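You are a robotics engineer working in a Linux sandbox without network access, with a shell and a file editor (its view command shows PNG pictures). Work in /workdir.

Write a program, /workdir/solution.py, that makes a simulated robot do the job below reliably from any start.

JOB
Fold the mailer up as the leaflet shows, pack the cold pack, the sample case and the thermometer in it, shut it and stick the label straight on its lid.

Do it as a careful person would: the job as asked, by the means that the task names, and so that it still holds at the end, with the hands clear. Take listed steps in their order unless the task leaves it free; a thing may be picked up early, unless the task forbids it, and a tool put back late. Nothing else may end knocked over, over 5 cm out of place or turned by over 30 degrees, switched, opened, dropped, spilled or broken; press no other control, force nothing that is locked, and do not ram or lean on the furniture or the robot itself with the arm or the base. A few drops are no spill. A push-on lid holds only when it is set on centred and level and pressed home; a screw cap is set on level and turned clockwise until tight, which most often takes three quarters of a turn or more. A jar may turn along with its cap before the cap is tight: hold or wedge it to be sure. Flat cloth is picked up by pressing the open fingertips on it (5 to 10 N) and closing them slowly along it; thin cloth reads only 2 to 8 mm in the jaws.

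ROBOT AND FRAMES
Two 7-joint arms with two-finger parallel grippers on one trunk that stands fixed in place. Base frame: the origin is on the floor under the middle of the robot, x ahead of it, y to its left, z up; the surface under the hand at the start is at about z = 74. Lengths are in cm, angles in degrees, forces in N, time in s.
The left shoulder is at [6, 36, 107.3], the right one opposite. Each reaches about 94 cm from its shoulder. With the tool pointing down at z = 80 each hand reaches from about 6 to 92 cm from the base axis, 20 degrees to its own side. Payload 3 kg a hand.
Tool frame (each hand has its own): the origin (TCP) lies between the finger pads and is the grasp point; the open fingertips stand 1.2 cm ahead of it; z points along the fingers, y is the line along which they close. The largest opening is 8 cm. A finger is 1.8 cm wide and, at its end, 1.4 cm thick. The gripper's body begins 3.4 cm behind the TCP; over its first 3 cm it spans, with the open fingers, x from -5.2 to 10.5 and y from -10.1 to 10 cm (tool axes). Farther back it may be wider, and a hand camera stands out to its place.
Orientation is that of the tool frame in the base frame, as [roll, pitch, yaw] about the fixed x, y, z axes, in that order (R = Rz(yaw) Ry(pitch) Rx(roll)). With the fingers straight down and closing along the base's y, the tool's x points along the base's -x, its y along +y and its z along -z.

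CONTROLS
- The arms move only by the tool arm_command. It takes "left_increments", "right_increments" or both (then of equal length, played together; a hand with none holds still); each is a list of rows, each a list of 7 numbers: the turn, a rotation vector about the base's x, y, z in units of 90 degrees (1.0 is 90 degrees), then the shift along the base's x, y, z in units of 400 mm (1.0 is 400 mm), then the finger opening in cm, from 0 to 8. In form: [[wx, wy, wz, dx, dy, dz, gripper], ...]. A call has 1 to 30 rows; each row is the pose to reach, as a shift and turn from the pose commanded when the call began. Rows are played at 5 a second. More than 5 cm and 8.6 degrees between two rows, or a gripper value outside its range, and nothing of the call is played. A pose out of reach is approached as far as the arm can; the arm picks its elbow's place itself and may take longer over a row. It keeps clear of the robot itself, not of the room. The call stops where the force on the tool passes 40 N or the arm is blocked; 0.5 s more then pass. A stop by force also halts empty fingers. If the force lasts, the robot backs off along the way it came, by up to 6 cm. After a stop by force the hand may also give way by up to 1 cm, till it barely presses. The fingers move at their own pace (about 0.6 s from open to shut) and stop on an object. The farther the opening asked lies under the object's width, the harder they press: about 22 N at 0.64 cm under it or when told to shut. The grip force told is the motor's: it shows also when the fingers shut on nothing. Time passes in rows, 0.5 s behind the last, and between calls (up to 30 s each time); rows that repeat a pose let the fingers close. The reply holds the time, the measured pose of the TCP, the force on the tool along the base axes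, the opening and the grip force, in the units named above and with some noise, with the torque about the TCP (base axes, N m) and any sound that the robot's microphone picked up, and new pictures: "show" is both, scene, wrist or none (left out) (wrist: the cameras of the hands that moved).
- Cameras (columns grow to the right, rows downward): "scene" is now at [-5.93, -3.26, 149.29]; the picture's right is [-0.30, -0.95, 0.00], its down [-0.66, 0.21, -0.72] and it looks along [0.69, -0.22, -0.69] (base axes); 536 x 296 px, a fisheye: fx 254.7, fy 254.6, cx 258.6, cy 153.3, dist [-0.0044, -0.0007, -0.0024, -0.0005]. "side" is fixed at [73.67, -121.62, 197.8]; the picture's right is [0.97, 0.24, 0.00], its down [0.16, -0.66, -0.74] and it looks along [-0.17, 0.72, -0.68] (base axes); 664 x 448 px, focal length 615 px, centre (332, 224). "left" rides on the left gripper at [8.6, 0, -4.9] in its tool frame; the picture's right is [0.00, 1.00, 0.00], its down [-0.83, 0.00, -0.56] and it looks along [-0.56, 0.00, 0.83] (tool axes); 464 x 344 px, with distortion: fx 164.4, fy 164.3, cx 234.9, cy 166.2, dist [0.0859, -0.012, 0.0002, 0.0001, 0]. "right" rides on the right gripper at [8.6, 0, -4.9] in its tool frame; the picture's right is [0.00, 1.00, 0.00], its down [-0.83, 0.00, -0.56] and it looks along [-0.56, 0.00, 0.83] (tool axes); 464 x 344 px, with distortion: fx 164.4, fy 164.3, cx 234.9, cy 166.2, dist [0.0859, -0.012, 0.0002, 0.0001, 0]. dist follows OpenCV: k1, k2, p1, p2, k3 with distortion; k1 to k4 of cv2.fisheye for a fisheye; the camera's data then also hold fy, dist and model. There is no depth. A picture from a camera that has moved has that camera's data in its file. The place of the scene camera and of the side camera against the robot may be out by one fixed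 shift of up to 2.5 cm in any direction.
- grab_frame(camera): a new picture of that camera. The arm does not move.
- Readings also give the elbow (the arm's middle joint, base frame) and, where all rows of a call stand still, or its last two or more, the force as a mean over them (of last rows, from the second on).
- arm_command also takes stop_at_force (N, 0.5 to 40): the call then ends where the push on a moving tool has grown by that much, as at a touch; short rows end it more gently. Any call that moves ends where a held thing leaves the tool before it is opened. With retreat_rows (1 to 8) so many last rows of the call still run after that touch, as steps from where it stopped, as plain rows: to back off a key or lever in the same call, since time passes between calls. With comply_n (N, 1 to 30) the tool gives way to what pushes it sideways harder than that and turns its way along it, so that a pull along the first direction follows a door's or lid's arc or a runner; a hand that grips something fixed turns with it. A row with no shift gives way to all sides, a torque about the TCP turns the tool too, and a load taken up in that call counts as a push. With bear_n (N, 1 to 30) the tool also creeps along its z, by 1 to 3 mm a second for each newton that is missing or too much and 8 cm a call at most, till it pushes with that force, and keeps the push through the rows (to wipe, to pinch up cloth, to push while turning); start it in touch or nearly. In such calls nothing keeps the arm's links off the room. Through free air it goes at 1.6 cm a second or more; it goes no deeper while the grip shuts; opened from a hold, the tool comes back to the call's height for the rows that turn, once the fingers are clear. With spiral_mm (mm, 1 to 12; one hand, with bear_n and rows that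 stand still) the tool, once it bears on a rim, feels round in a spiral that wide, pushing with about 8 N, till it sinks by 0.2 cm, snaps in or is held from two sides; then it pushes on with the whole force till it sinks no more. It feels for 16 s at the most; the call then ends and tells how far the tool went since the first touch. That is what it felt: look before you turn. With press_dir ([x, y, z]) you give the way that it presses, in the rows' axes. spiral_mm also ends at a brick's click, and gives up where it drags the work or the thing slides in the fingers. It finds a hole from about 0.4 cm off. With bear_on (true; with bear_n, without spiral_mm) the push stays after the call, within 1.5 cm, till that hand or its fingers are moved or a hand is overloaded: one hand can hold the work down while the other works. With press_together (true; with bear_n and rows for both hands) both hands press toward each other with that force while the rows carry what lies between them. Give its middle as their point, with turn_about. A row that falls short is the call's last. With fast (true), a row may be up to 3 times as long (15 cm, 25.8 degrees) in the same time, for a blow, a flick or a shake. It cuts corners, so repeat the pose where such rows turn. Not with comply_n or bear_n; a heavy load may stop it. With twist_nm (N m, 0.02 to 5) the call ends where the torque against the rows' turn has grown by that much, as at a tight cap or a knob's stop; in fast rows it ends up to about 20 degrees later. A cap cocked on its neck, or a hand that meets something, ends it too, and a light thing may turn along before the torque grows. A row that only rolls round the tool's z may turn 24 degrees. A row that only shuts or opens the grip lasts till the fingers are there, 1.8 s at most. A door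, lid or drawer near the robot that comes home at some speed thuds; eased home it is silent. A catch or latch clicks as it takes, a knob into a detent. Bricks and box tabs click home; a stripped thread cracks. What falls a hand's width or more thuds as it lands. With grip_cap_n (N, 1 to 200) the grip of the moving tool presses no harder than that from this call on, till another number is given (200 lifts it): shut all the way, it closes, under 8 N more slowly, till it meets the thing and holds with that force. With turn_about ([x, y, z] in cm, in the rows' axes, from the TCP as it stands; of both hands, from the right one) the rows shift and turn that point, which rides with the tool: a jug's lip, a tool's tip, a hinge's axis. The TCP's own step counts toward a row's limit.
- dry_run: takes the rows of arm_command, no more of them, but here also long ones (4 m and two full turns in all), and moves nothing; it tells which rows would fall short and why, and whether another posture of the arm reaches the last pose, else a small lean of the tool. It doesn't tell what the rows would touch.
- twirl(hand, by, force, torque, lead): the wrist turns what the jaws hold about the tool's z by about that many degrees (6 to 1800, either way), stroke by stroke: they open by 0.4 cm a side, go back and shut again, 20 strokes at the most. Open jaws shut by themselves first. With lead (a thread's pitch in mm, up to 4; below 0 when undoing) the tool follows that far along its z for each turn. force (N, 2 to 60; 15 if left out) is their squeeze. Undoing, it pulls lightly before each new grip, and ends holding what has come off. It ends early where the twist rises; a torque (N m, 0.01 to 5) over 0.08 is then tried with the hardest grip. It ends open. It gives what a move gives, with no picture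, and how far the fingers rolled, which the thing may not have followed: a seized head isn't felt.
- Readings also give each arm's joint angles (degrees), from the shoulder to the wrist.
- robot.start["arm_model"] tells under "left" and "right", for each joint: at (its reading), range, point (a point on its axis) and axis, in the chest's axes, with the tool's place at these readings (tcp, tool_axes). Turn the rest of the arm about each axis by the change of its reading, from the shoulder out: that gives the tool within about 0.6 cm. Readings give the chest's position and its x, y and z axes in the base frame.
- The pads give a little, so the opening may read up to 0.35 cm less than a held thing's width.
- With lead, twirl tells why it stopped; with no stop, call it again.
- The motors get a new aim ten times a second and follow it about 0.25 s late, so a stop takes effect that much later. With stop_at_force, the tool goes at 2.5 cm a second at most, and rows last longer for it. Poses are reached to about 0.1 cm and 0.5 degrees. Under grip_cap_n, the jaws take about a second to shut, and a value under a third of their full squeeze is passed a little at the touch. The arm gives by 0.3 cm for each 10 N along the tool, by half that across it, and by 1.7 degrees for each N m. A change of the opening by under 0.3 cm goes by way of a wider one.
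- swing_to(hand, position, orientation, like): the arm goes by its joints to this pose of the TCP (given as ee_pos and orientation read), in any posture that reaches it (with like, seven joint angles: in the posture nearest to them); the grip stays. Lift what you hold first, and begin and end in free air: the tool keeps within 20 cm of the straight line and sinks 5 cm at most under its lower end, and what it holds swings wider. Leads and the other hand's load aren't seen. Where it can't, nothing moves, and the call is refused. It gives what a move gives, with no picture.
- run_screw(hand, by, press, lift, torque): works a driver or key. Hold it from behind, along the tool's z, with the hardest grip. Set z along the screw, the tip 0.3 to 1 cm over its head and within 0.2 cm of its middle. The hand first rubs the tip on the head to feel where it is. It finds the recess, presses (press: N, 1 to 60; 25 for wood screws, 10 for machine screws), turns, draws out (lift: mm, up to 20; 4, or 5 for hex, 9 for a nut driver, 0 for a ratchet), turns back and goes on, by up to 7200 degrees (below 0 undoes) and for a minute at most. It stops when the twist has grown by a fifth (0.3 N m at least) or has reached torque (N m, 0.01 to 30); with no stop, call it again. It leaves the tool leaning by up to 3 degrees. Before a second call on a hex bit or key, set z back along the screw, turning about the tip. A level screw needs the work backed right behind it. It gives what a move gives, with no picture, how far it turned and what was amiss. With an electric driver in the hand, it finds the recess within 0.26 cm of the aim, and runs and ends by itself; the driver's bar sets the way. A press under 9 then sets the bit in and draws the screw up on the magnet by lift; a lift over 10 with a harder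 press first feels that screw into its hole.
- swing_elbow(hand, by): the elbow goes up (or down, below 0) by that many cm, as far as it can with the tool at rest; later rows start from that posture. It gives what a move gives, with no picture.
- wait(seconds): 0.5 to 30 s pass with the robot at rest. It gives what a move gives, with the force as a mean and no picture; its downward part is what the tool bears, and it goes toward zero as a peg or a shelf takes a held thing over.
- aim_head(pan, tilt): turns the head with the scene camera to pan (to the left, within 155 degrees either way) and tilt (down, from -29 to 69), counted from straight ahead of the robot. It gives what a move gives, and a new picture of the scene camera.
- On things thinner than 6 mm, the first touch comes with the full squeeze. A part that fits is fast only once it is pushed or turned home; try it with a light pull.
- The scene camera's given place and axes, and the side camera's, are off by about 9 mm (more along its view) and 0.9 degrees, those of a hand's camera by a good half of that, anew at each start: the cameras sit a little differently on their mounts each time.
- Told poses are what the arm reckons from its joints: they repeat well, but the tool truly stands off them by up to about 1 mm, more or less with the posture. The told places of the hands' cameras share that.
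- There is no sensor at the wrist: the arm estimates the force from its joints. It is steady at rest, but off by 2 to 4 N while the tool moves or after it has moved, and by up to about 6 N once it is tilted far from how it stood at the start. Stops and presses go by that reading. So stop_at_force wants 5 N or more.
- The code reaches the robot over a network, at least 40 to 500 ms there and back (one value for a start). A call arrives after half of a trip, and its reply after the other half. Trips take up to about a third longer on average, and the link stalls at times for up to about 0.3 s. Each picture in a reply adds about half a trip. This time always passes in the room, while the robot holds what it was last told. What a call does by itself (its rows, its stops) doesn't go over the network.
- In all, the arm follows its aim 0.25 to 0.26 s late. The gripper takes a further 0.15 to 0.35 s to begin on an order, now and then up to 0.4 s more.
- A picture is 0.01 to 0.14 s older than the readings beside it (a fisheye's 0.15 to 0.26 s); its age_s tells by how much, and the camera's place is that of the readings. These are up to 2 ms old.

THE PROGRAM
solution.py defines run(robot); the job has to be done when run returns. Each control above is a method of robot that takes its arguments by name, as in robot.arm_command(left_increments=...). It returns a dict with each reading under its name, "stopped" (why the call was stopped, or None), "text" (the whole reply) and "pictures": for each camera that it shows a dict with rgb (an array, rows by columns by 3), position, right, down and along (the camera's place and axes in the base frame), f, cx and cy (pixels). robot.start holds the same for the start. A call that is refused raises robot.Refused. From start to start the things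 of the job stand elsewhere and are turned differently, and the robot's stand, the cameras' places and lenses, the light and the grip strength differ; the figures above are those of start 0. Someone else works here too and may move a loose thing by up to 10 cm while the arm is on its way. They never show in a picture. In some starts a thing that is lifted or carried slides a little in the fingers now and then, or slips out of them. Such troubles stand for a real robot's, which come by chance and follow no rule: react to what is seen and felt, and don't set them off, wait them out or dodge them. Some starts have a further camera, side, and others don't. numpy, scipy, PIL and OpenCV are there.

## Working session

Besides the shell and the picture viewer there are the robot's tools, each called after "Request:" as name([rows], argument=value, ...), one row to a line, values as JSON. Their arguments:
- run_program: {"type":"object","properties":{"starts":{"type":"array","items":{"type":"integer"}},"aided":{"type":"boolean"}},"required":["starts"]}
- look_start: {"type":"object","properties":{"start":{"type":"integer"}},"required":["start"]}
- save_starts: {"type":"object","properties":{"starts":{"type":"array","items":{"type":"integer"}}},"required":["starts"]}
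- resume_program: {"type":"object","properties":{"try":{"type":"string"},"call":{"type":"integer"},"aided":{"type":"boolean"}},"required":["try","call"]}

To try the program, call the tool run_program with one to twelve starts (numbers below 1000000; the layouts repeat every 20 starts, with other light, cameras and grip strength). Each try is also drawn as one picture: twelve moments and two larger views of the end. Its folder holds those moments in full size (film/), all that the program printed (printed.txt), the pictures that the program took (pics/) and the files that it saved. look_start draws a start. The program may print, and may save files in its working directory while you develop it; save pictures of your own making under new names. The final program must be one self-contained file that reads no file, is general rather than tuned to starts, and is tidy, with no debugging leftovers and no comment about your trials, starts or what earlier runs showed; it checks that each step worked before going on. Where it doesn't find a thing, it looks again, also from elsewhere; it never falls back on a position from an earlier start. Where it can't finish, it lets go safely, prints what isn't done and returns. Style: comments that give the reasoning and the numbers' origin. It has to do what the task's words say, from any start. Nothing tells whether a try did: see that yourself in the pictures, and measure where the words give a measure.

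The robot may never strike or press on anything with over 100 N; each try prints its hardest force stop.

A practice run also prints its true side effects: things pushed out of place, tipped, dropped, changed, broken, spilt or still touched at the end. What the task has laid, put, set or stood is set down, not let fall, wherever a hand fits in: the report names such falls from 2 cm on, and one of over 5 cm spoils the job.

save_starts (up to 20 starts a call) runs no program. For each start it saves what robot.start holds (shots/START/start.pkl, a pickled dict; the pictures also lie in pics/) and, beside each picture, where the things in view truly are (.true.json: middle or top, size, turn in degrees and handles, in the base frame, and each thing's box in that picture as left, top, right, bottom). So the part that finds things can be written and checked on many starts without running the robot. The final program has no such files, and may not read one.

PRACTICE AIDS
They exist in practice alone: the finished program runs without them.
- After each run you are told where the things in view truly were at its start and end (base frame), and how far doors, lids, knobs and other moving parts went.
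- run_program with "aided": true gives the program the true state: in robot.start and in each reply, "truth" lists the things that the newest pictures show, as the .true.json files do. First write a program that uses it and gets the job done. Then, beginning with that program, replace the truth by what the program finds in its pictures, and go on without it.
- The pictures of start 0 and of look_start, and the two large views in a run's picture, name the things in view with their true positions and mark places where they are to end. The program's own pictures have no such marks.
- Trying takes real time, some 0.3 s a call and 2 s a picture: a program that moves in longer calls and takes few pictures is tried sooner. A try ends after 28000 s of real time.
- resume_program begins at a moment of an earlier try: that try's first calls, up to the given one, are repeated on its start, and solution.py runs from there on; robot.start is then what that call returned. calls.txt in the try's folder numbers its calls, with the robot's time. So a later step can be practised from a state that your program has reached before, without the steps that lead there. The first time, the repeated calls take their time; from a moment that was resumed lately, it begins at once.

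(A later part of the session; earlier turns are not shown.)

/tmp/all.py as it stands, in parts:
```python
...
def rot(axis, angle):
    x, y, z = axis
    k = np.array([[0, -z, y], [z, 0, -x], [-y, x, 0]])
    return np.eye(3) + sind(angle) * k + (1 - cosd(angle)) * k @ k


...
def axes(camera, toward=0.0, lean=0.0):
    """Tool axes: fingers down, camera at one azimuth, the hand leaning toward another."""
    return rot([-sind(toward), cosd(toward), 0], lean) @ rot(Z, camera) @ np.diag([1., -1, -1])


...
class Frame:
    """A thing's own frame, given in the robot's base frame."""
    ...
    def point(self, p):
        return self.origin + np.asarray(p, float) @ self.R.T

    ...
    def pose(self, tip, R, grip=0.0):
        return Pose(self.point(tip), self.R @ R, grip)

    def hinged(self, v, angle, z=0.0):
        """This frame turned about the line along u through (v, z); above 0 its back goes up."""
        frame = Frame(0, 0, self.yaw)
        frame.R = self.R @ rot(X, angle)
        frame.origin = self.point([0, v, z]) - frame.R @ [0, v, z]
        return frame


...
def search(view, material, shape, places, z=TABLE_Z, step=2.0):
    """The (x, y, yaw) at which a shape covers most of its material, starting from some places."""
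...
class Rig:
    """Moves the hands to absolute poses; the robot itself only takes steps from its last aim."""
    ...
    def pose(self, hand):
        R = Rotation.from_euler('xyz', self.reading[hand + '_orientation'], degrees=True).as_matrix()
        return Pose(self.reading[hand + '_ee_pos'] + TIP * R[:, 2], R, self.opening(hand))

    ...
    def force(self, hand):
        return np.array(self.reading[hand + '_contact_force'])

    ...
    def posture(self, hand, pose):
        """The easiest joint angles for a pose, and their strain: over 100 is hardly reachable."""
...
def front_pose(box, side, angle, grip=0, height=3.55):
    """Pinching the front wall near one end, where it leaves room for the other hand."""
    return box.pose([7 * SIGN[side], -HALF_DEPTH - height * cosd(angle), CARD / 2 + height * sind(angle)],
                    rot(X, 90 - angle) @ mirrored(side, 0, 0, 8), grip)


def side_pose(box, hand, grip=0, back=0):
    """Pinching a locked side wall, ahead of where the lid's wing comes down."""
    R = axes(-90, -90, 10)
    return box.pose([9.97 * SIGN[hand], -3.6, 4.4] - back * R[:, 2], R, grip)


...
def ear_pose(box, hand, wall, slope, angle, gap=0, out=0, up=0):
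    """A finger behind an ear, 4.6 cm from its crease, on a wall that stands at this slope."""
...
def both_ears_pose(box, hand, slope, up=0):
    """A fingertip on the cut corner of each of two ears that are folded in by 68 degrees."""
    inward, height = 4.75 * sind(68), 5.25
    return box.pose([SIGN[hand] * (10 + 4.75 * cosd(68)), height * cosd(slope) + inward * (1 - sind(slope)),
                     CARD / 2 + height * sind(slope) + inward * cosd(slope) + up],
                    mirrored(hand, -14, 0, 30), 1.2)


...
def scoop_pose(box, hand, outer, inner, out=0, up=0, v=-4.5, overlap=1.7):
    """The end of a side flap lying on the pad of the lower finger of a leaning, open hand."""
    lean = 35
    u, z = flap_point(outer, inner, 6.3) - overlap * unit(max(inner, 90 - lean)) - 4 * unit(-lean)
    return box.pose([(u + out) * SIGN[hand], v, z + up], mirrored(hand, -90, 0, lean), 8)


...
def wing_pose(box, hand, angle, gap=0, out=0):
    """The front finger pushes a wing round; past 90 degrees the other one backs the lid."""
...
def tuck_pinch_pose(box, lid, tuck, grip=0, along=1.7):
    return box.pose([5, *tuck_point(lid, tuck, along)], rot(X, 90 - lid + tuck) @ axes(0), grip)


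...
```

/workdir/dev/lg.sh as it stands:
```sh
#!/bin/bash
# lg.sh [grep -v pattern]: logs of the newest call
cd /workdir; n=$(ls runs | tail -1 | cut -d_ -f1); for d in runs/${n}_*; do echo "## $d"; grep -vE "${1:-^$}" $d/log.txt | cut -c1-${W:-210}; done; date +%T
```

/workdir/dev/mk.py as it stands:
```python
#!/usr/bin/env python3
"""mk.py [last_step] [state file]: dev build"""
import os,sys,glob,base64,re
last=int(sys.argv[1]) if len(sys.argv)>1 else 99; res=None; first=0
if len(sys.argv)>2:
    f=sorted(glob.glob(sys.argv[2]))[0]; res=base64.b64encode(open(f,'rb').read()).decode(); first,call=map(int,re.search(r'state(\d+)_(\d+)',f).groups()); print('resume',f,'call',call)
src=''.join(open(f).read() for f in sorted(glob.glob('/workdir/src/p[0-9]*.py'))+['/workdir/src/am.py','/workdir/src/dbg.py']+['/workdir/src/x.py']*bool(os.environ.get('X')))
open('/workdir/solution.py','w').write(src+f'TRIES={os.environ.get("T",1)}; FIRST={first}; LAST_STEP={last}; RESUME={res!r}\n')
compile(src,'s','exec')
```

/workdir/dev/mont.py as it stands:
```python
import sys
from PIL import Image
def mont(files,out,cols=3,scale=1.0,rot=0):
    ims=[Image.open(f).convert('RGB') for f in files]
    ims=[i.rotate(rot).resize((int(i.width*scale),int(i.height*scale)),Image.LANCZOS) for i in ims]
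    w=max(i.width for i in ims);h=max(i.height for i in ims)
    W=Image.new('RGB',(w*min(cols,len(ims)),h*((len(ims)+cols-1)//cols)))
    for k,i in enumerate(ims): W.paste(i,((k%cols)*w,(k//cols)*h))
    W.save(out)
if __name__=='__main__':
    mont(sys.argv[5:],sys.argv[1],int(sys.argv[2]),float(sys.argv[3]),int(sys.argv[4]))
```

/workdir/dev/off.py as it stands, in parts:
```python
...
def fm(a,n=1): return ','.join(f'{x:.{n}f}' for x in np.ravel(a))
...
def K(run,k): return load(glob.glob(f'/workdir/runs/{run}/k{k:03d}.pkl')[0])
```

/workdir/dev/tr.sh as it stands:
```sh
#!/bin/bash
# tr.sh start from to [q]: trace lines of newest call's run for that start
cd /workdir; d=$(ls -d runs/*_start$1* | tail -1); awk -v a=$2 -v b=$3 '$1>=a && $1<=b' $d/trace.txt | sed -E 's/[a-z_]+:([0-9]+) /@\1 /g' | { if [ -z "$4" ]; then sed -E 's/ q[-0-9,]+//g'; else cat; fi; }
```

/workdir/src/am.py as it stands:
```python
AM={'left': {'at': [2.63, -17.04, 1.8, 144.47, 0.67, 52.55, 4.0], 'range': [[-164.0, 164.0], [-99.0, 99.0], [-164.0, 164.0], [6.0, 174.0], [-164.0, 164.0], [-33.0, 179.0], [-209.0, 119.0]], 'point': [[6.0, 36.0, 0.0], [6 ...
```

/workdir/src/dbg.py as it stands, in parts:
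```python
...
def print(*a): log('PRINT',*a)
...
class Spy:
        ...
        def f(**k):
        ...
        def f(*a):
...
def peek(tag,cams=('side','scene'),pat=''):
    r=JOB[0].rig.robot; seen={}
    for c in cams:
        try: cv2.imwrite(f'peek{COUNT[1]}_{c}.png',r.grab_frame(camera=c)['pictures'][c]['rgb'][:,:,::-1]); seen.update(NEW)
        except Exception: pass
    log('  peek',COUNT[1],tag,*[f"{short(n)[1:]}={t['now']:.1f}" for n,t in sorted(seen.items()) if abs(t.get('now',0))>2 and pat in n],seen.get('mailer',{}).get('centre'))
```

```bash
cd /workdir; dev/tr.sh 29 205 238 q; echo; dev/tr.sh 25 172 208 q
```

```text
205 @1126 l:66.78,1.42,75.89 f-2,0,8 o0.0 q-2,87,41,46,-93 r:39.87,-10.10,78.71 f0,1,1 o0.28 q13,156,37,-28,-82
206 @1126 l:66.80,1.41,75.87 f-1,0,9 o0.0 q-2,87,42,46,-93 r:39.87,-10.09,78.70 f4,0,-0 o0.28 q13,156,37,-28,-82
207 @1132 l:67.08,1.59,75.87 f5,2,11 o0.0 q-2,87,42,45,-93 r:57.80,-10.16,91.74 f-3,2,7 o0.28 q-19,115,22,54,-81
208 @1133 l:69.05,24.26,90.17 f0,-0,-0 o0.0 q-17,107,25,47,-98 r:57.82,-10.20,91.74 f-1,1,7 o0.28 q-19,115,22,54,-80
209 @1134 l:69.04,24.23,90.15 f0,0,0 o0.0 q-17,107,25,47,-98 r:66.00,-10.25,87.46 f-0,1,7 o0.28 q-15,78,26,82,-81
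210 @1135 l:69.06,24.24,90.15 f0,0,0 o0.0 q-17,107,25,47,-98 r:40.32,-10.16,78.95 f1,-0,5 o0.28 q14,154,41,-15,-87
211 @1137 @1021 l:69.05,24.24,90.16 f-0,2,1 o0.0 q-17,107,25,47,-98 r:42.58,-10.18,79.08 f-0,1,12 o0.28 q-9,142,35,26,-86
212 @1137 @1021 l:69.07,24.24,90.13 f0,2,0 o0.0 q-17,107,25,47,-98 r:44.28,-10.12,78.36 f1,1,8 o0.28 q-9,124,31,57,-84
213 @1137 @1021 l:69.06,24.24,90.14 f0,1,1 o0.0 q-17,107,25,47,-98 r:42.51,-10.11,79.07 f-1,-0,11 o0.28 q-7,142,35,26,-86
214 @1137 @1021 l:69.06,24.24,90.15 f1,0,1 o0.0 q-17,107,25,47,-98 r:40.82,-10.12,79.07 f-4,0,13 o0.28 q8,151,49,-5,-95
215 @1138 l:48.06,23.27,95.13 f1,1,0 o0.0 q-15,149,12,37,-85 r:40.79,-10.11,79.06 f-1,2,7 o0.28 q8,151,49,-5,-94
216 @962 @949 l:43.13,16.01,99.12 f1,1,1 o0.0 q-1,156,17,33,-51 r:40.79,-10.11,79.06 f-3,1,10 o0.28 q7,151,49,-5,-94
217 @962 @949 l:43.17,15.99,99.14 f1,1,0 o8.01 q-1,156,17,33,-51 r:40.80,-10.12,79.06 f-2,1,11 o0.28 q7,151,49,-5,-94
219 @1040 @949 l:43.17,15.99,99.14 f2,1,1 o8.01 q-1,156,17,33,-51 r:40.80,-10.12,79.05 f-3,2,11 o0.28 q7,151,49,-5,-94
221 @1144 @1021 l:43.12,15.97,99.15 f1,0,1 o8.01 q-1,156,17,33,-51 r:39.93,-10.20,78.80 f-2,-0,10 o0.28 q29,153,51,-27,-98
222 @1222 @1156 l:37.30,11.87,77.58 f2,2,1 o0.0 q-16,144,124,6,-143 r:39.95,-10.15,78.79 f-2,1,9 o0.28 q29,153,51,-27,-98
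223 @1222 @1157 l:42.62,2.85,79.49 f1,0,-0 o0.0 q24,104,163,-32,-196 r:39.98,-10.21,78.78 f-2,0,9 o0.28 q29,153,51,-28,-98
224 @1222 @1159 l:43.50,17.68,87.80 f-1,0,0 o0.0 q61,127,149,-32,-199 r:39.97,-10.12,78.78 f-0,-1,6 o0.28 q29,153,51,-27,-98
225 @1222 @1156 l:62.46,15.67,77.45 f-0,1,1 o8.01 q37,93,139,-25,-172 r:39.97,-10.12,78.78 f-1,2,9 o0.28 q29,153,51,-27,-98
226 @1222 @1157 l:56.66,7.37,78.06 f0,2,2 o7.98 q30,97,142,-24,-136 r:39.96,-10.19,78.80 f-1,-1,9 o0.28 q29,153,51,-28,-97
227 @1222 @1159 l:55.97,21.58,87.87 f-0,1,1 o8.01 q55,115,140,-27,-167 r:39.95,-10.14,78.80 f2,-2,5 o0.28 q29,153,51,-27,-98
228 @1222 @1161 l:50.51,21.29,90.18 f-0,0,1 o0.0 q40,117,164,-32,-191 r:39.94,-10.14,78.80 f-1,2,7 o0.28 q29,153,51,-27,-98
233 @1498 @1016 l:50.51,21.33,90.18 f1,0,1 o0.0 q40,117,164,-32,-191 r:39.93,-10.17,78.81 f0,1,-1 o3.95 q29,153,51,-27,-98
234 @1498 @1017 l:50.54,21.32,90.17 f0,0,0 o0.0 q40,117,164,-32,-191 r:37.99,-10.99,84.15 f0,0,1 o3.95 q26,158,64,-18,-104
235 @1498 @1018 l:50.56,21.34,90.15 f1,2,1 o0.0 q40,117,164,-32,-191 r:38.02,-11.04,91.20 f-1,0,0 o3.95 q40,140,139,-21,-184
236 @1504 l:50.54,21.32,90.16 f1,-0,1 o0.0 q40,117,164,-32,-191 r:35.57,-12.02,97.61 f-0,0,0 o3.95 q126,142,140,-32,-186
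237 @1505 l:50.54,21.33,90.16 f0,-0,0 o0.0 q40,117,164,-32,-191 r:35.60,-12.01,99.02 f-0,0,0 o3.95 q142,139,149,-32,-197
238 @1506 l:50.55,21.32,90.17 f0,0,1 o0.0 q40,117,164,-32,-191 r:39.26,-14.11,99.97 f-1,2,0 o3.95 q131,135,154,-33,-209

172 @1134 l:62.96,27.20,90.12 f0,-0,3 o0.0 q-21,122,26,42,-102 r:60.07,-7.16,87.37 f1,-1,7 o0.27 q55,93,-23,74,-49
173 @1135 l:62.98,27.21,90.11 f1,1,4 o0.0 q-21,122,26,42,-102 r:34.38,-7.16,78.84 f-1,-1,2 o0.27 q20,146,-110,8,49
174 @1137 @1021 l:62.97,27.21,90.11 f0,1,3 o0.0 q-21,122,26,42,-102 r:36.43,-7.13,78.97 f-0,0,6 o0.27 q51,148,-35,21,-29
175 @1137 @1021 l:62.97,27.20,90.12 f-1,1,2 o0.0 q-21,122,26,42,-102 r:38.16,-7.16,78.29 f-0,-2,7 o0.27 q56,133,-22,47,-42
176 @1137 @1021 l:62.98,27.20,90.11 f-0,1,1 o0.0 q-21,122,26,42,-102 r:36.49,-7.14,78.95 f-0,-0,6 o0.27 q51,148,-34,21,-29
177 @1137 @1021 l:62.95,27.15,90.10 f1,1,2 o0.0 q-21,122,26,42,-102 r:34.87,-7.21,78.98 f2,-3,6 o0.27 q-1,148,-87,-2,28
178 @1138 l:41.93,26.16,95.08 f2,2,3 o0.0 q-20,161,5,37,-81 r:34.80,-7.19,78.98 f2,-1,2 o0.27 q-1,148,-86,-2,27
179 @962 @949 l:44.25,18.98,99.14 f0,1,1 o0.0 q-0,156,18,34,-57 r:34.79,-7.19,78.98 f2,1,1 o0.27 q-1,148,-85,-2,27
180 @962 @949 l:44.26,18.98,99.16 f-0,-0,2 o7.96 q-0,156,18,34,-57 r:34.69,-7.21,78.96 f-5,-0,13 o0.27 q-1,149,-85,-2,26
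182 @1039 @1031 l:49.85,27.02,103.17 f0,2,2 o7.96 q-9,147,14,44,-66 r:34.72,-7.23,78.95 f1,1,3 o0.27 q-0,149,-84,-2,26
183 @1039 @1031 l:47.03,31.01,103.21 f0,2,1 o7.96 q2,147,1,54,6 r:34.71,-7.25,78.94 f1,-2,5 o0.27 q-0,149,-84,-2,26
184 @1039 @1033 l:47.03,30.98,103.20 f-0,3,2 o7.96 q2,147,1,54,6 r:40.77,-7.21,78.95 f-1,-3,7 o0.27 q9,145,-65,1,1
185 @1040 @949 l:44.25,19.00,99.12 f1,1,0 o7.96 q-7,156,14,33,-54 r:40.75,-7.19,78.95 f-2,-4,8 o0.27 q9,145,-64,1,1
187 @1144 @1021 l:44.26,19.05,99.12 f1,0,1 o7.96 q-7,156,14,33,-54 r:39.95,-7.17,78.72 f-2,-0,6 o0.27 q-4,138,-119,3,60
188 @1222 @1156 l:37.31,14.92,77.61 f0,3,1 o0.0 q-31,149,122,13,-140 r:39.98,-7.25,78.72 f-2,-1,7 o0.27 q-4,138,-119,3,60
189 @1222 @1157 l:42.61,5.92,79.48 f2,1,2 o0.0 q-35,139,59,24,-77 r:40.00,-7.27,78.71 f-0,-2,3 o0.27 q-4,138,-119,3,60
190 @1222 @1159 l:43.49,20.56,87.85 f1,2,0 o0.0 q-48,159,26,18,-72 r:40.01,-7.23,78.72 f-3,-1,5 o0.27 q-4,138,-119,3,60
191 @1222 @1156 l:62.50,18.62,77.26 f-0,3,1 o8.0 q-32,119,90,26,-91 r:39.99,-7.22,78.71 f-3,-2,6 o0.27 q-4,138,-119,3,60
192 @1222 @1157 l:56.96,10.61,78.23 f2,9,4 o7.98 q-28,123,85,19,-56 r:40.09,-7.57,78.66 f-2,-10,7 o0.61 q-4,138,-118,4,60
193 @1222 @1159 l:56.18,24.55,87.93 f-1,3,2 o8.0 q-43,140,71,21,-80 r:40.07,-7.07,78.76 f-0,-4,2 o0.29 q-2,137,-122,3,63
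194 @1222 @1161 l:43.00,24.02,93.20 f2,1,1 o0.0 q-44,157,-20,38,-18 r:40.08,-7.10,78.74 f-1,-3,1 o0.29 q-2,137,-122,3,63
195 @962 @949 l:44.26,19.03,99.17 f0,1,0 o0.0 q-1,156,18,34,-57 r:40.08,-7.13,78.73 f-0,-4,1 o0.29 q-2,137,-121,3,62
196 @962 @949 l:44.29,18.98,99.14 f2,1,0 o7.96 q-1,156,18,34,-57 r:40.08,-7.13,78.72 f-0,-3,1 o0.27 q-2,137,-121,3,62
198 @1040 @949 l:44.29,18.98,99.14 f2,2,0 o7.96 q-1,156,18,34,-57 r:40.08,-7.13,78.72 f-0,-3,1 o0.27 q-2,137,-121,3,62
200 @1173 @1021 l:44.28,19.00,99.15 f2,0,1 o7.96 q-1,156,18,34,-57 r:40.75,-7.06,78.88 f-1,-0,1 o0.27 q5,146,-60,-1,-3
201 @1226 @1174 l:43.50,22.64,89.92 f0,-0,2 o7.96 q-11,156,61,39,-40 r:40.80,-7.16,78.88 f-1,0,2 o0.27 q5,146,-60,-0,-3
202 @1226 @1175 l:43.54,22.63,89.90 f-0,0,2 o7.96 q-11,156,61,39,-41 r:43.42,-7.14,83.39 f0,-2,-1 o0.27 q54,139,-18,32,-45
203 @1226 @1176 l:44.18,19.89,79.17 f1,3,3 o7.96 q-6,147,85,35,-62 r:43.44,-7.15,83.39 f1,-1,-1 o0.27 q54,139,-18,32,-45
204 @1226 @1177 l:43.50,19.33,80.04 f-0,2,-1 o7.96 q-6,149,85,34,-60 r:40.89,-7.15,78.97 f-1,-3,3 o0.27 q2,146,-59,-2,-3
205 @1226 @1178 l:43.51,5.81,87.84 f0,4,0 o7.98 q3,144,78,28,-35 r:40.84,-7.19,78.96 f-0,-3,3 o0.27 q3,146,-59,-2,-3
206 @1226 @1180 l:43.48,20.39,90.99 f2,2,3 o7.96 q-7,156,61,38,-37 r:40.79,-7.14,78.93 f-0,-2,4 o0.27 q3,146,-58,-1,-4
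207 @962 @949 l:44.21,18.99,99.15 f0,3,2 o7.96 q-1,156,18,34,-57 r:40.78,-7.12,78.93 f-1,-1,4 o0.27 q3,146,-58,-1,-4
```

```bash
cd /workdir/dev; cat t13.py | head -30; cat > v.py <<'E'
from off import *
v=K('066_start24',43); g=v.rig
print(AM['left']['range'])
def P(b):
    lid=Frame(*b.point(1.5*X)[:2],b.yaw,80.5)
    return [('R fw70','right',front_pose(b,'right',70)),('R fw60','right',front_pose(b,'right',60)),('L fw70','left',front_pose(b,'left',70)),
     ('L fe0','left',ear_pose(b,'left','front',70,0)),('L fe90','left',ear_pose(b,'left','front',70,90)),
     ('L be40','left',ear_pose(b,'left','back',58,40)),('L be170','left',ear_pose(b,'left','back',58,170)),
     ('R fe0','right',ear_pose(b,'right','front',70,0)),('R be130','right',ear_pose(b,'right','back',58,130)),
     ('R feU40','right',ear_pose(b,'right','front',88,55)),('R beU170','right',ear_pose(b,'right','back',88,170)),
     ('L scoop','left',scoop_pose(b,'left',0,0)),('R scoop','right',scoop_pose(b,'right',0,0)),('R both','right',both_ears_pose(b,'right',90)),
     ('L side','left',side_pose(b,'left')),('R side','right',side_pose(b,'right')),
     ('L wing','left',wing_pose(b,'left',0)),('R wing','right',wing_pose(b,'right',0)),
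     ('R tuck','right',tuck_pinch_pose(b,112,72)),('R stop','right',b.pose([0,7.5,5.3],axes(90,90,28))),
     ('R stand','right',front_pose(b.hinged(6.4,-138,.15),'right',-22)),
     ('R lab45','right',lid.pose([0,-3.5,1],rot(X,48)@axes(180,0,45))),('R lab-45','right',lid.pose([0,-3.5,1],rot(X,48)@axes(0,0,-45)))]
rows={}
for x in (48,52,56,60):
    for n,h,p in P(Frame(x,-2,-90)):
        q,c=g.posture(h,p); rows.setdefault(n,[]).append(f'{fm(q[2:],0):>24} {c:4.0f}')
for n,r in rows.items(): print(f'{n:10}',*r)
E
python v.py; python t13.py 2>&1 | cut -c1-200 | head -45
```

```text
from off import *
from lay import truth
v=load('/workdir/runs/044_start20/k001.pkl'); ims=[]
EDGE=[29,22,36,21,22,22,37,22,22,34,24,22,21,29,32,28,21,32,24,33]
for s in range(20):
    T=truth(s); j=Packer(v.rig); fr=lambda n,z=74:Frame(*T[n]['centre'][:2],T[n]['yaw'],z)
    j.edge=EDGE[s]; j.leaflet=j.edge+47; j.wall=53; j.leaflet_end=24; j.box=fr('mailer'); j.label=fr('label',81.5); j.items={n:fr(n) for n in ITEMS}
    place=j.box.place(); out=[f"fw{j.crowding(place,ROOM['front wall']):.0f}"]
    if s==3: place=j.roomy(place,ROOM['front wall'],12)
    room=distance_to(GRID,j.box,[rect(-5,5,-16,0)])
    for step in list(ROOM)[1:]:
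        w=j.way(place,step); R=FLAT if step=='back wall' else FLAPS
        for place in [place]+w:
            if step not in('box','right flap'): room=np.minimum(room,distance_to(GRID,Frame(*place),R))
        c=max([j.crowding(p,R) for p in w]+[0])*(step!='box'); g=j.crowding(place,ROOM[step])
        out.append((fm(place[:2],0) if w else '-')+(f' way{c:.1f}' if c>.3 else '')+(f' goal{g:.1f}' if g>.3 else ''))
    for n in sorted(j.items,key=lambda n:-j.items[n].origin[1]):
        m=lambda:room[distance_to(GRID,j.items[n],footprint(n))<.5].min()
        if m()<1:
            sp=j.free_spot(n,room); j.items[n]=Frame(*sp[:2],j.items[n].yaw); out.append(f'{n[0]}>{fm(sp[:2],0)}({m():.0f})')
    print(s,' | '.join(out))
[[-164.0, 164.0], [-99.0, 99.0], [-164.0, 164.0], [6.0, 174.0], [-164.0, 164.0], [-33.0, 179.0], [-209.0, 119.0]]
R fw70              1,139,-125,4,63   13          1,135,-117,2,51   12        -1,146,23,-14,-76    8        -2,140,22,-11,-78    4
R fw60             1,143,-138,16,80   14         1,137,-138,13,76   15         1,131,-136,10,72   15          1,125,-133,8,65   14
L fw70              0,137,-111,5,53   12          0,133,-103,3,41   11        0,136,58,-11,-103    6          -0,127,-78,1,11    8
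L fe0             -1,143,127,2,-152   13        -0,140,111,3,-138   11         -0,144,-58,-12,5    6          0,135,80,4,-114    8
L fe90             -0,144,35,14,-67    4         -0,138,30,17,-65    3          0,131,25,20,-64    3          0,124,22,24,-63    3
L be40               0,128,81,7,-90    8           0,123,68,8,-80    7         -0,117,57,11,-71    6         -0,110,47,13,-63    5
L be170             -0,125,61,4,-40    6           1,120,47,6,-30    5           0,114,37,9,-23    4          0,106,30,13,-18    3
R fe0             -1,146,128,4,-158   13        -0,143,113,4,-146   12        -0,147,-58,-14,-1    8          0,137,84,6,-122    9
R be130             -0,133,74,5,-57    7          -0,128,61,7,-47    6           0,123,49,9,-38    5          0,116,40,12,-31    4
R feU40            -0,147,66,10,-56    7         -0,142,56,12,-49    6          0,136,46,15,-42    5          0,129,39,18,-37    4
R beU170            0,142,36,-17,12   17           0,134,46,-13,1    5          -6,127,46,-8,-0   10          -1,117,-62,1,90    7
L scoop             0,144,92,32,-68    9          0,139,85,33,-62    9          0,133,79,34,-57    8          0,126,74,35,-52    7
R scoop             0,146,87,34,-69    9          0,140,81,34,-64    8          0,134,76,35,-59    8          0,127,71,37,-54    7
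R both             0,140,76,28,-122    8         0,134,70,29,-118    7         0,127,64,31,-113    7         0,120,59,34,-109    6
L side              -0,144,-36,9,68    4         -0,139,-28,11,59    3          0,133,-22,13,51    2          0,126,-18,16,45    2
R side              -0,148,-41,7,68    4          -0,143,-32,8,57    3          0,137,-24,11,48    2          0,130,-18,13,42    2
L wing               0,121,88,75,31    9           0,113,86,76,34    9           0,105,85,76,38    9            0,95,84,77,42    9
R wing               0,121,84,77,30    9           0,113,83,78,34    8           0,105,82,78,38    8            0,95,81,79,42    8
R tuck             0,130,-108,24,40   11         0,123,-107,22,37   11        -0,117,-105,20,32   11        -0,110,-101,18,27   10
R stop              0,91,14,70,-158    2          0,79,13,75,-158    2          0,65,12,82,-158    1          0,37,11,95,-156    1
R stand             -0,78,16,79,-75    2          -0,61,16,86,-74    2           8,27,8,100,-70   56           14,27,2,92,-69  397
R lab45            0,147,159,48,-52   62         0,141,155,46,-49   48         0,135,150,43,-46   34         0,128,146,41,-43   20
R lab-45           -0,118,-58,75,31    6          0,113,-60,74,28    6         -0,108,-62,74,25    6         -0,103,-64,74,22    6
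0 fw0 | 43,-3 | 48,-3 | 48,6 | 47,-1 | 46,7 | 48,-3 | t>61,29(2)
1 fw0 | 36,-3 | 48,-3 | 47,6 | 48,1 | 43,4 | 48,-3 | s>33,30(3)
2 fw0 | 46,-1 | - | 48,10 | 48,-3 | 48,8 | 48,-3 | c>57,40(4) | s>71,31(2)
3 fw7 | 35,-3 | 48,-3 | 46,2 | 48,-3 | 48,7 | 48,-3 | t>34,29(3)
4 fw0 | 36,-3 | 48,-3 | 47,4 | 48,-3 | 47,1 | - | t>42,34(2)
5 fw0 | 36,-1 | 48,0 | 47,16 | 48,0 | 48,14 | 48,-2 | c>61,40(3) | s>33,38(3) | t>70,32(4)
6 fw0 | 48,-3 | - | 48,6 | 48,-3 | 48,4 | 48,-3 | s>45,36(0)
7 fw0 | 36,-3 | 48,-3 | 47,2 | - | 48,9 | 48,-3 | c>58,31(4)
8 fw0 | 36,-3 | 47,-2 | 44,14 | 47,-2 | 47,12 | 48,-3 | s>58,39(3) | c>33,40(2)
9 fw0 | 48,-3 | - | 48,-1 | - | 48,3 | 48,-3
10 fw0 | 38,-3 | 48,-3 | 48,5 | 48,0 | 48,9 | 48,-3 | t>61,27(3)
11 fw0 | 36,-3 | 48,-3 | 47,2 | 48,-3 | 49,3 | 48,-3 | c>45,37(3)
12 fw0 | 35,-3 | 48,-3 | 46,10 | 48,-3 | 46,7 | 48,-3 | c>57,39(4)
13 fw0 | 43,-3 | 48,-3 | 48,1 | - | 48,5 | 48,-3 | s>60,31(2)
14 fw0 | 46,-3 | - | 48,5 | 47,-1 | 48,8 | 48,-3 | s>64,29(4)
15 fw0 | 42,-2 | 48,-2 | 48,6 | 48,1 | 48,10 | 48,-3 | s>71,32(9)
16 fw0 | 35,-1 | 48,-3 | 46,5 | 48,-3 | 48,8 | 48,-3 | t>35,28(2)
17 fw0 | 46,-3 | - | 48,3 | 48,-3 | 47,4 | 48,-3 | c>70,25(3) | s>60,32(4)
18 fw0 | 38,-3 | 48,-3 | 48,13 | 48,-3 | 48,11 | 48,-3 | s>62,37(3)
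19 fw0 | 44,0 | 48,0 | 48,16 | 48,0 | 48,14 | 48,-2 | s>61,39(1)
```

```bash
cd /workdir/runs; python - <<'E'
import glob,re
for d in sorted(glob.glob('0[56]*/trace.txt')):
    out={}
    for l in open(d):
        m=re.match(r'\d+ (\w+):\d+ fold_ears',l)
        if m:
            h='l' if 'left' in m[1] else 'r'
            q=re.search(h+r':\S+ f(\S+) o\S+ q(\S+)',l); qq=q[2].split(',')
            out.setdefault(m[1],[]).append(f'{qq[0]},{qq[2]},{qq[3]}'+('[%s]'%q[1] if len(out.get(m[1],[]))==4 else ''))
    for k,v in out.items(): print(d[:11],k[:6],' '.join(v[:7]))
E
```

```text
055_start29 fold_l -7,126,4 -12,39,16 -12,33,19 -5,74,11 -7,67,7[-0,2,0] -9,60,13 -14,-5,36
055_start29 bend_r -40,119,17 -45,64,28 -60,19,18 -40,93,31 -39,89,22[-0,-1,1] -54,75,26 -112,43,47
055_start29 fold_r 4,62,8 -13,38,28 -12,36,20 6,93,2 -7,140,-13[-2,1,1] -3,68,8 -14,-5,36
059_start22 fold_l -31,125,12 -32,58,21 -43,23,16 -29,91,23 -25,85,15[0,-0,-1] -37,70,17 -34,-18,37
059_start22 bend_r 21,26,-17 7,10,17 26,27,17 13,26,-0 3,38,2[-2,-1,3] 20,33,5 11,2,37
059_start29 fold_l -6,129,4 -12,39,16 -11,34,19 -6,73,11 -7,66,7[0,2,2] -8,61,13 -14,-5,36
059_start29 bend_r -40,119,17 -45,64,28 -62,19,18 -40,94,32 -39,89,22[0,-2,2] -53,75,26 -46,-23,38
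059_start29 fold_r 4,61,8 -13,39,28 -13,36,20 5,95,3 -8,140,-12[-3,0,1] -2,69,7 -11,-4,36
060_start22 fold_l -19,131,8 -20,50,17 -24,30,17 -17,87,16 -12,80,9[0,1,-0] -22,66,14 -20,-10,36
060_start22 bend_r 19,24,-17 8,8,17 30,27,17 13,25,-1 2,37,2[-1,-1,3] 21,33,5 12,2,37
060_start24 fold_l -21,121,8 -27,51,21 -36,32,19 -24,85,20 -22,77,15[-0,2,2] -31,67,17 -39,-15,37
060_start24 bend_r -16,122,6 -24,46,21 -28,32,19 -17,81,16 -18,75,11[-1,-2,0] -23,64,15 -34,-13,37
060_start25 fold_l -31,121,13 -35,59,23 -48,26,18 -32,89,26 -28,85,18[-0,3,2] -40,70,21 -43,-20,38
060_start25 bend_r -4,-13,-12 23,-17,22 50,-0,15 12,-9,1 4,6,3[-0,-2,2] 26,-4,3 34,2,38
060_start25 fold_r 8,36,6 -3,28,29 1,29,18 14,41,-7 -32,58,5[-3,-2,2] 6,45,1 -14,-1,37
060_start29 fold_l -6,127,4 -11,38,16 -10,33,19 -2,71,10 -6,65,7[-1,2,1] -7,59,12 -12,-4,36
060_start29 bend_r -38,120,16 -42,61,26 -56,21,18 -39,93,31 -37,89,21[-0,-2,1] -50,73,25 -50,-25,39
065_start22 fold_r 8,51,6 -9,35,28 -7,34,19 20,76,-6 1,130,-19[-3,1,3] 7,62,3 -16,-4,37
066_start24 fold_l -20,122,8 -25,49,21 -33,32,19 -21,83,19 -20,77,13[-0,3,1] -28,66,16 -36,-14,37
066_start24 bend_r -14,122,6 -23,45,21 -26,33,18 -16,80,16 -15,75,10[1,-2,1] -22,64,15 -32,-12,37
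066_start24 fold_r 4,66,8 -13,40,27 -14,36,19 1,100,5 -13,146,-9[-2,-3,0] -13,74,9 -16,-7,36
066_start25 fold_l -31,122,13 -35,59,24 -48,26,18 -32,90,26 -28,85,19[2,9,4] -43,71,21 -44,-20,38
066_start25 bend_r -6,-16,-12 24,-19,22 52,-2,15 12,-10,1 4,4,3[-2,-3,1] 26,-6,3 37,2,38
066_start29 fold_l -16,124,6 24,163,-32 61,149,-32 37,139,-25 30,142,-24[0,2,2] 55,140,-27 40,164,-32
```

```bash
cd /workdir/dev; cat model.py | head -70
```

```text
import numpy as np
from scipy.spatial import ConvexHull
from scipy.spatial.transform import Rotation as Rot
import cv2
def _rot(axis,deg):
    return Rot.from_rotvec(np.array(axis,float)*np.radians(deg)).as_matrix()
def mir(p): return [(-a,b) for a,b in p][::-1]
def rect(a,b,c,d): return [(a,c),(b,c),(b,d),(a,d)]
EAR=[(10,6.65),(16,6.65),(16,11),(13.7,12.2),(10,12.45)]
WING=[(9.17,13),(10.5,13.5),(12.3,15),(13.7,17),(14.5,19.3),(14.5,22.8),(9.17,24.6)]
PAN={'M':(None,None,None,rect(-10.3,10.3,-6.4,6.4)),
 'FW':('M',(0,-6.4),(-1,0,0),rect(-10,10,-12.55,-6.4)),
 'BW':('M',(0,6.4),(1,0,0),rect(-10,10,6.4,12.7)),
 'L':('BW',(0,12.7),(1,0,0),rect(-9.17,9.17,12.7,25.15)),
 'TF':('L',(0,25.15),(1,0,0),[(-8.8,25.15),(8.8,25.15),(8.6,29.8),(7.3,31),(-7.3,31),(-8.6,29.8)])}
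for S,s in(('R',1),('L',-1)):
    m=(lambda p:p) if s>0 else mir
    ax=(0,-s,0)
    PAN[S+'FE']=('FW',(10*s,0),ax,m([(a,-b) for a,b in EAR]))
    PAN[S+'BE']=('BW',(10*s,0),ax,m(EAR))
    PAN[S+'OW']=('M',(10.3*s,0),ax,m(rect(10.3,16.63,-6.4,6.4)))
    PAN[S+'WT']=(S+'OW',(16.63*s,0),ax,m(rect(16.63,17.3,-6.1,6.1)))
    PAN[S+'IW']=(S+'WT',(17.3*s,0),ax,m([(17.3,-6.1),(23.5,-5.75),(23.5,5.75),(17.3,6.1)]))
    PAN[S+'LW']=('L',(9.17*s,0),ax,m(WING))
def xf(name,ang):
    par,piv,ax,_=PAN[name]
    if par is None: return np.eye(3),np.zeros(3)
    R0,t0=xf(par,ang); p=np.array([*piv,.15]); R=_rot(ax,ang.get(name,0))
    return R0@R,t0+R0@(p-R@p)
def at(name,ang,p):
    R,t=xf(name,ang); return np.asarray(p,float)@R.T+t
def _samp(poly):
    P=np.array(poly,float); pts=[]
    for a,b in zip(P,np.roll(P,-1,0)):
        n=int(np.linalg.norm(b-a)/.25)+1; pts+=[a+(b-a)*k/n for k in range(n)]
    lo,hi=P.min(0),P.max(0)
    for x in np.arange(lo[0],hi[0],.4):
        for y in np.arange(lo[1],hi[1],.4):
            if cv2.pointPolygonTest(P.astype('f4'),(x,y),False)>0: pts.append((x,y))
    pts=np.array(pts); return np.c_[pts,np.full(len(pts),.15)]
SAMP={n:_samp(v[3]) for n,v in PAN.items()}
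def loft(*secs): return np.array([(x,y,1.2-h) for x0,x1,y0,y1,h in secs for x in(x0,x1) for y in(y0,y1)])
_c=np.array([(a,b,c) for a in(-1.25,1.25) for b in(-2.1,2.1) for c in(-2.6,0)])
PARTS={'f+':loft((-.875,.875,0,1.4,0),(-.875,.875,0,1.4,1.8)),'u+':loft((-.875,.875,0,1.4,1.8),(-1.05,1.05,.6,2.6,3.6),(-1.05,1.05,.6,2.6,4.6)),
 'body':loft((-1.9,1.9,-9.6,9.6,4.6),(-2.1,2.1,-10.1,10.1,5.6),(-3.15,3.15,-10.3,10.3,11.2),(-2.5,2.5,-10,10,13.8)),
 'box':loft((-5.2,-3,-1.8,1.8,6.2),(-5.2,-3,-1.8,1.8,10)),
 'cam':np.array([(x,y,1.2-h) for x,h in((11.3,8.6),(9.4,6.9),(7.6,8.6),(9.3,10.3)) for y in(-2.1,2.1)]),
 'stalk':loft((8.5,9.5,-.5,.5,8),(8.5,9.5,-.5,.5,9),(2.5,3,-.5,.5,10.6),(2.5,3,-.5,.5,11.6)),
 'wrist':np.array([(4.6*np.cos(a),4.6*np.sin(a),1.2-h) for a in np.arange(12)*np.pi/6 for h in(11.2,30)])}
PARTS['f-']=PARTS['f+']*[1,-1,1];PARTS['u-']=PARTS['u+']*[1,-1,1]
EQ={k:np.unique(np.round(ConvexHull(v).equations,5),axis=0) for k,v in PARTS.items()}
def _sh(k,g): return np.array([0,g/2*{'+':1,'-':-1}.get(k[-1],0),0])
def verts(pose):
    p,R,g=pose; return {k:(v+_sh(k,g))@R.T+p for k,v in PARTS.items()}
def clear(pose,ang,lim=.5):
    """pose=(tcp,R,grip) in mailer frame -> list of near contacts"""
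    p,R,g=pose; out=[]
    for n in PAN:
        Q=(at(n,ang,SAMP[n])-p)@R
        for k,E in EQ.items():
            d=((Q-_sh(k,g))@E[:,:3].T+E[:,3]).max(1).min()-.15
            if d<lim: out.append((k,n,round(float(d),2)))
    for k,v in verts(pose).items():
        if v[:,2].min()<lim: out.append((k,'table',round(float(v[:,2].min()),2)))
    return out
def fmt(o): return ' '.join(f'{a}/{b}:{c}' for a,b,c in o)
def draw(ang,poses=(),az=-60,el=30,size=(480,400),sc=9,ctr=(0,3,7)):
    a,e=np.radians([az,el]); d=np.array([np.cos(a)*np.cos(e),np.sin(a)*np.cos(e),np.sin(e)])
    r=np.array([-np.sin(a),np.cos(a),0]); up=np.cross(d,r)
    img=np.full((size[1],size[0],3),255,'u1'); Z=np.full(img.shape[:2],-1e9); Y,X=np.mgrid[:size[1],:size[0]]
```

```bash
cd /workdir; cat > src/x.py <<'E'
_m=Rig.move
def move(s,hand,*a,**k):
    if len(a)==18 and a[0].grip==8:
        for i,j in((0,5),(5,8),(8,11),(11,13),(13,15),(15,18)):
            _m(s,hand,*a[i:j],**k); peek(f'a{(j-1)*10} f{fm(s.force(hand),0)}',('scene','left','right'))
    else: _m(s,hand,*a,**k)
Rig.move=move
E
X=1 dev/mk.py 4 'runs/066_start25/state4_*'
```

```text
resume runs/066_start25/state4_181.pkl call 181
```

Request:
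resume_program(try="066_start25", call=181, aided=true)

```text
start 25: the program ran to its end; ended at 336 s after 39 calls; force stops 0; side effects: send box front is still touched; picture: runs/067_start25/film.png
truly, at the start (base frame, cm): mailer middle [37.0, -1.4, 74.1], turned -85.0 degrees; cold pack middle [48.1, 35.5, 74.9], turned -144.0 degrees; mailer inside top [37.4, -1.4, 74.3], turned -85.0 degrees; sample case middle [34.5, 32.2, 75.0], turned -101.0 degrees; thermometer middle [57.7, 28.6, 74.8], turned -161.0 degrees; label middle [60.8, -24.7, 81.5], turned -81.0 degrees; label feeder middle [64.3, -24.2, 77.7], turned -81.0 degrees; mailer right lid wing middle [56.9, -11.4, 74.1], turned to 0.0 degrees (shut 90.0, open 0.0); mailer left inner wall middle [35.3, 18.9, 74.1], turned to 0.0 degrees (shut 90.0, open 0.0); mailer right back ear middle [47.4, -13.5, 74.1], turned to 0.0 degrees (shut 90.0, open 0.0); mailer lid middle [55.8, 0.1, 74.1], turned to -0.0 degrees (shut 90.0, open 0.0); mailer tuck flap middle [64.8, 0.9, 74.1], turned to -0.0 degrees (shut 90.0, open 0.0); mailer left wall top middle [35.6, 15.5, 74.1], turned to 0.0 degrees (shut 90.0, open 0.0); mailer back wall middle [46.5, -0.6, 74.1], turned to -0.0 degrees (shut 90.0, open 0.0); mailer leaflet middle [84.6, 0.0, 87.3], turned -90.0 degrees; mailer left back ear middle [45.3, 12.2, 74.1], turned to 0.0 degrees (shut 90.0, open 0.0)
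truly, at the end (base frame, cm): mailer middle [48.1, 0.1, 74.2], turned -90.0 degrees; cold pack middle [62.3, 39.5, 74.9], turned -144.0 degrees; mailer inside top [48.5, 0.1, 74.3], turned -90.0 degrees; sample case middle [33.5, 36.9, 75.0], turned -100.0 degrees; thermometer middle [71.2, 30.4, 74.8], turned -161.0 degrees; label middle [60.8, -24.7, 81.5], turned -81.0 degrees; mailer right front ear middle [40.6, -12.7, 77.0], turned to -0.0 degrees (shut 90.0, open 0.0); mailer front wall middle [40.6, 0.1, 77.1], turned to 69.6 degrees (shut 90.0, open 0.0); mailer right outer wall middle [48.1, -13.4, 74.2], turned to 0.6 degrees (shut 90.0, open 0.0); mailer right wall top middle [48.1, -16.9, 74.2], turned to -0.2 degrees (shut 90.0, open 0.0); mailer right inner wall middle [48.1, -20.3, 74.2], turned to -0.1 degrees (shut 90.0, open 0.0); mailer right back ear middle [56.4, -12.8, 76.4], turned to 0.4 degrees (shut 90.0, open 0.0); mailer left front ear middle [43.3, 10.2, 78.0], turned to 87.1 degrees (shut 90.0, open 0.0); mailer back wall middle [56.6, 0.1, 76.5], turned to 49.1 degrees (shut 90.0, open 0.0); mailer left back ear middle [54.3, 10.3, 78.3], turned to 85.5 degrees (shut 90.0, open 0.0); mailer left outer wall middle [48.1, 13.6, 74.2], turned to 0.1 degrees (shut 90.0, open 0.0)
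truly, parts that move: mailer right lid wing turns from 90 (shut) to 0 (open) degrees: 0 at the start, 0 to 0.5 on the way, 0.4 at the end; mailer left inner wall turns from 90 (shut) to 0 (open) degrees: 0 at the start, 0 to 0 on the way, -0 at the end; mailer right back ear turns from 90 (shut) to 0 (open) degrees: 0 at the start, 0 to 0.5 on the way, 0.4 at the end; mailer lid turns from 90 (shut) to 0 (open) degrees: -0 at the start, -0 to 0.5 on the way, 0.5 at the end; mailer tuck flap turns from 90 (shut) to 0 (open) degrees: -0 at the start, -0 to 0.1 on the way, 0.1 at the end; mailer left wall top turns from 90 (shut) to 0 (open) degrees: 0 at the start, 0 to 0 on the way, -0 at the end; mailer back wall turns from 90 (shut) to 0 (open) degrees: -0 at the start, -0 to 136 on the way, 49.1 at the end; mailer left back ear turns from 90 (shut) to 0 (open) degrees: 0 at the start, -0.1 to 165.3 on the way, 85.5 at the end
```

```bash
cd /workdir; dev/lg.sh; ls runs/067_start25/ | head -40; ls runs/066_start25/film; cd dev;  python mont.py /workdir/pics/m.png 3 1 0 ../runs/067_start25/peek*_left.png
```

```text
## runs/067_start25
== 4 fold the left ears call 181 t=295
  k22l 0.95 48,0,-89 err -0.1,0.0,1.1 F=80/80 B=55/55
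  peek 195 a40 f2,2,1 FW=69.8 LBE=24.8 [48.0, 0.1, 74.2]
  peek 199 a70 f2,5,2 FW=70.7 LBE=57.1 LFE=87.2 [48.2, -0.1, 74.3]
  peek 203 a100 f4,11,3 FW=68.9 LBE=82.4 LFE=87.2 LLW=7.3 [48.7, -0.7, 74.3]
  peek 207 a120 f4,10,6 FW=68.7 LBE=94.3 LFE=87.2 LLW=14.4 [49.1, -1.3, 74.2]
  peek 211 a140 f-0,4,4 BW=62.0 FW=69.5 LBE=141.3 LFE=87.2 [48.4, -0.1, 74.2]
  peek 215 a170 f-1,2,4 BW=48.7 FW=69.5 LBE=165.1 LFE=87.2 [48.4, -0.1, 74.2]
   ELBOW 217 fold_left_ears:1226 fold_ears:1165 9,42,139
  k23l 0.95 48,0,-89 err -0.0,0.1,1.2 F=70/70 B=51/49 LFE=90/87 LBE=90/86
19:47:17
calls.txt
film
film.png
k022.pkl
k023.pkl
log.txt
peek192_scene.png
peek193_left.png
peek194_right.png
peek196_scene.png
peek197_left.png
peek198_right.png
peek200_scene.png
peek201_left.png
peek202_right.png
peek204_scene.png
peek205_left.png
peek206_right.png
peek208_scene.png
peek209_left.png
peek210_right.png
peek212_scene.png
peek213_left.png
peek214_right.png
pics
printed.txt
solution.py
state4_181.pkl
trace.txt
00_0s.png
01_24s.png
02_49s.png
03_80s.png
04_106s.png
05_133s.png
06_167s.png
07_210s.png
08_265s.png
09_353s.png
10_433s.png
11_487s.png
```

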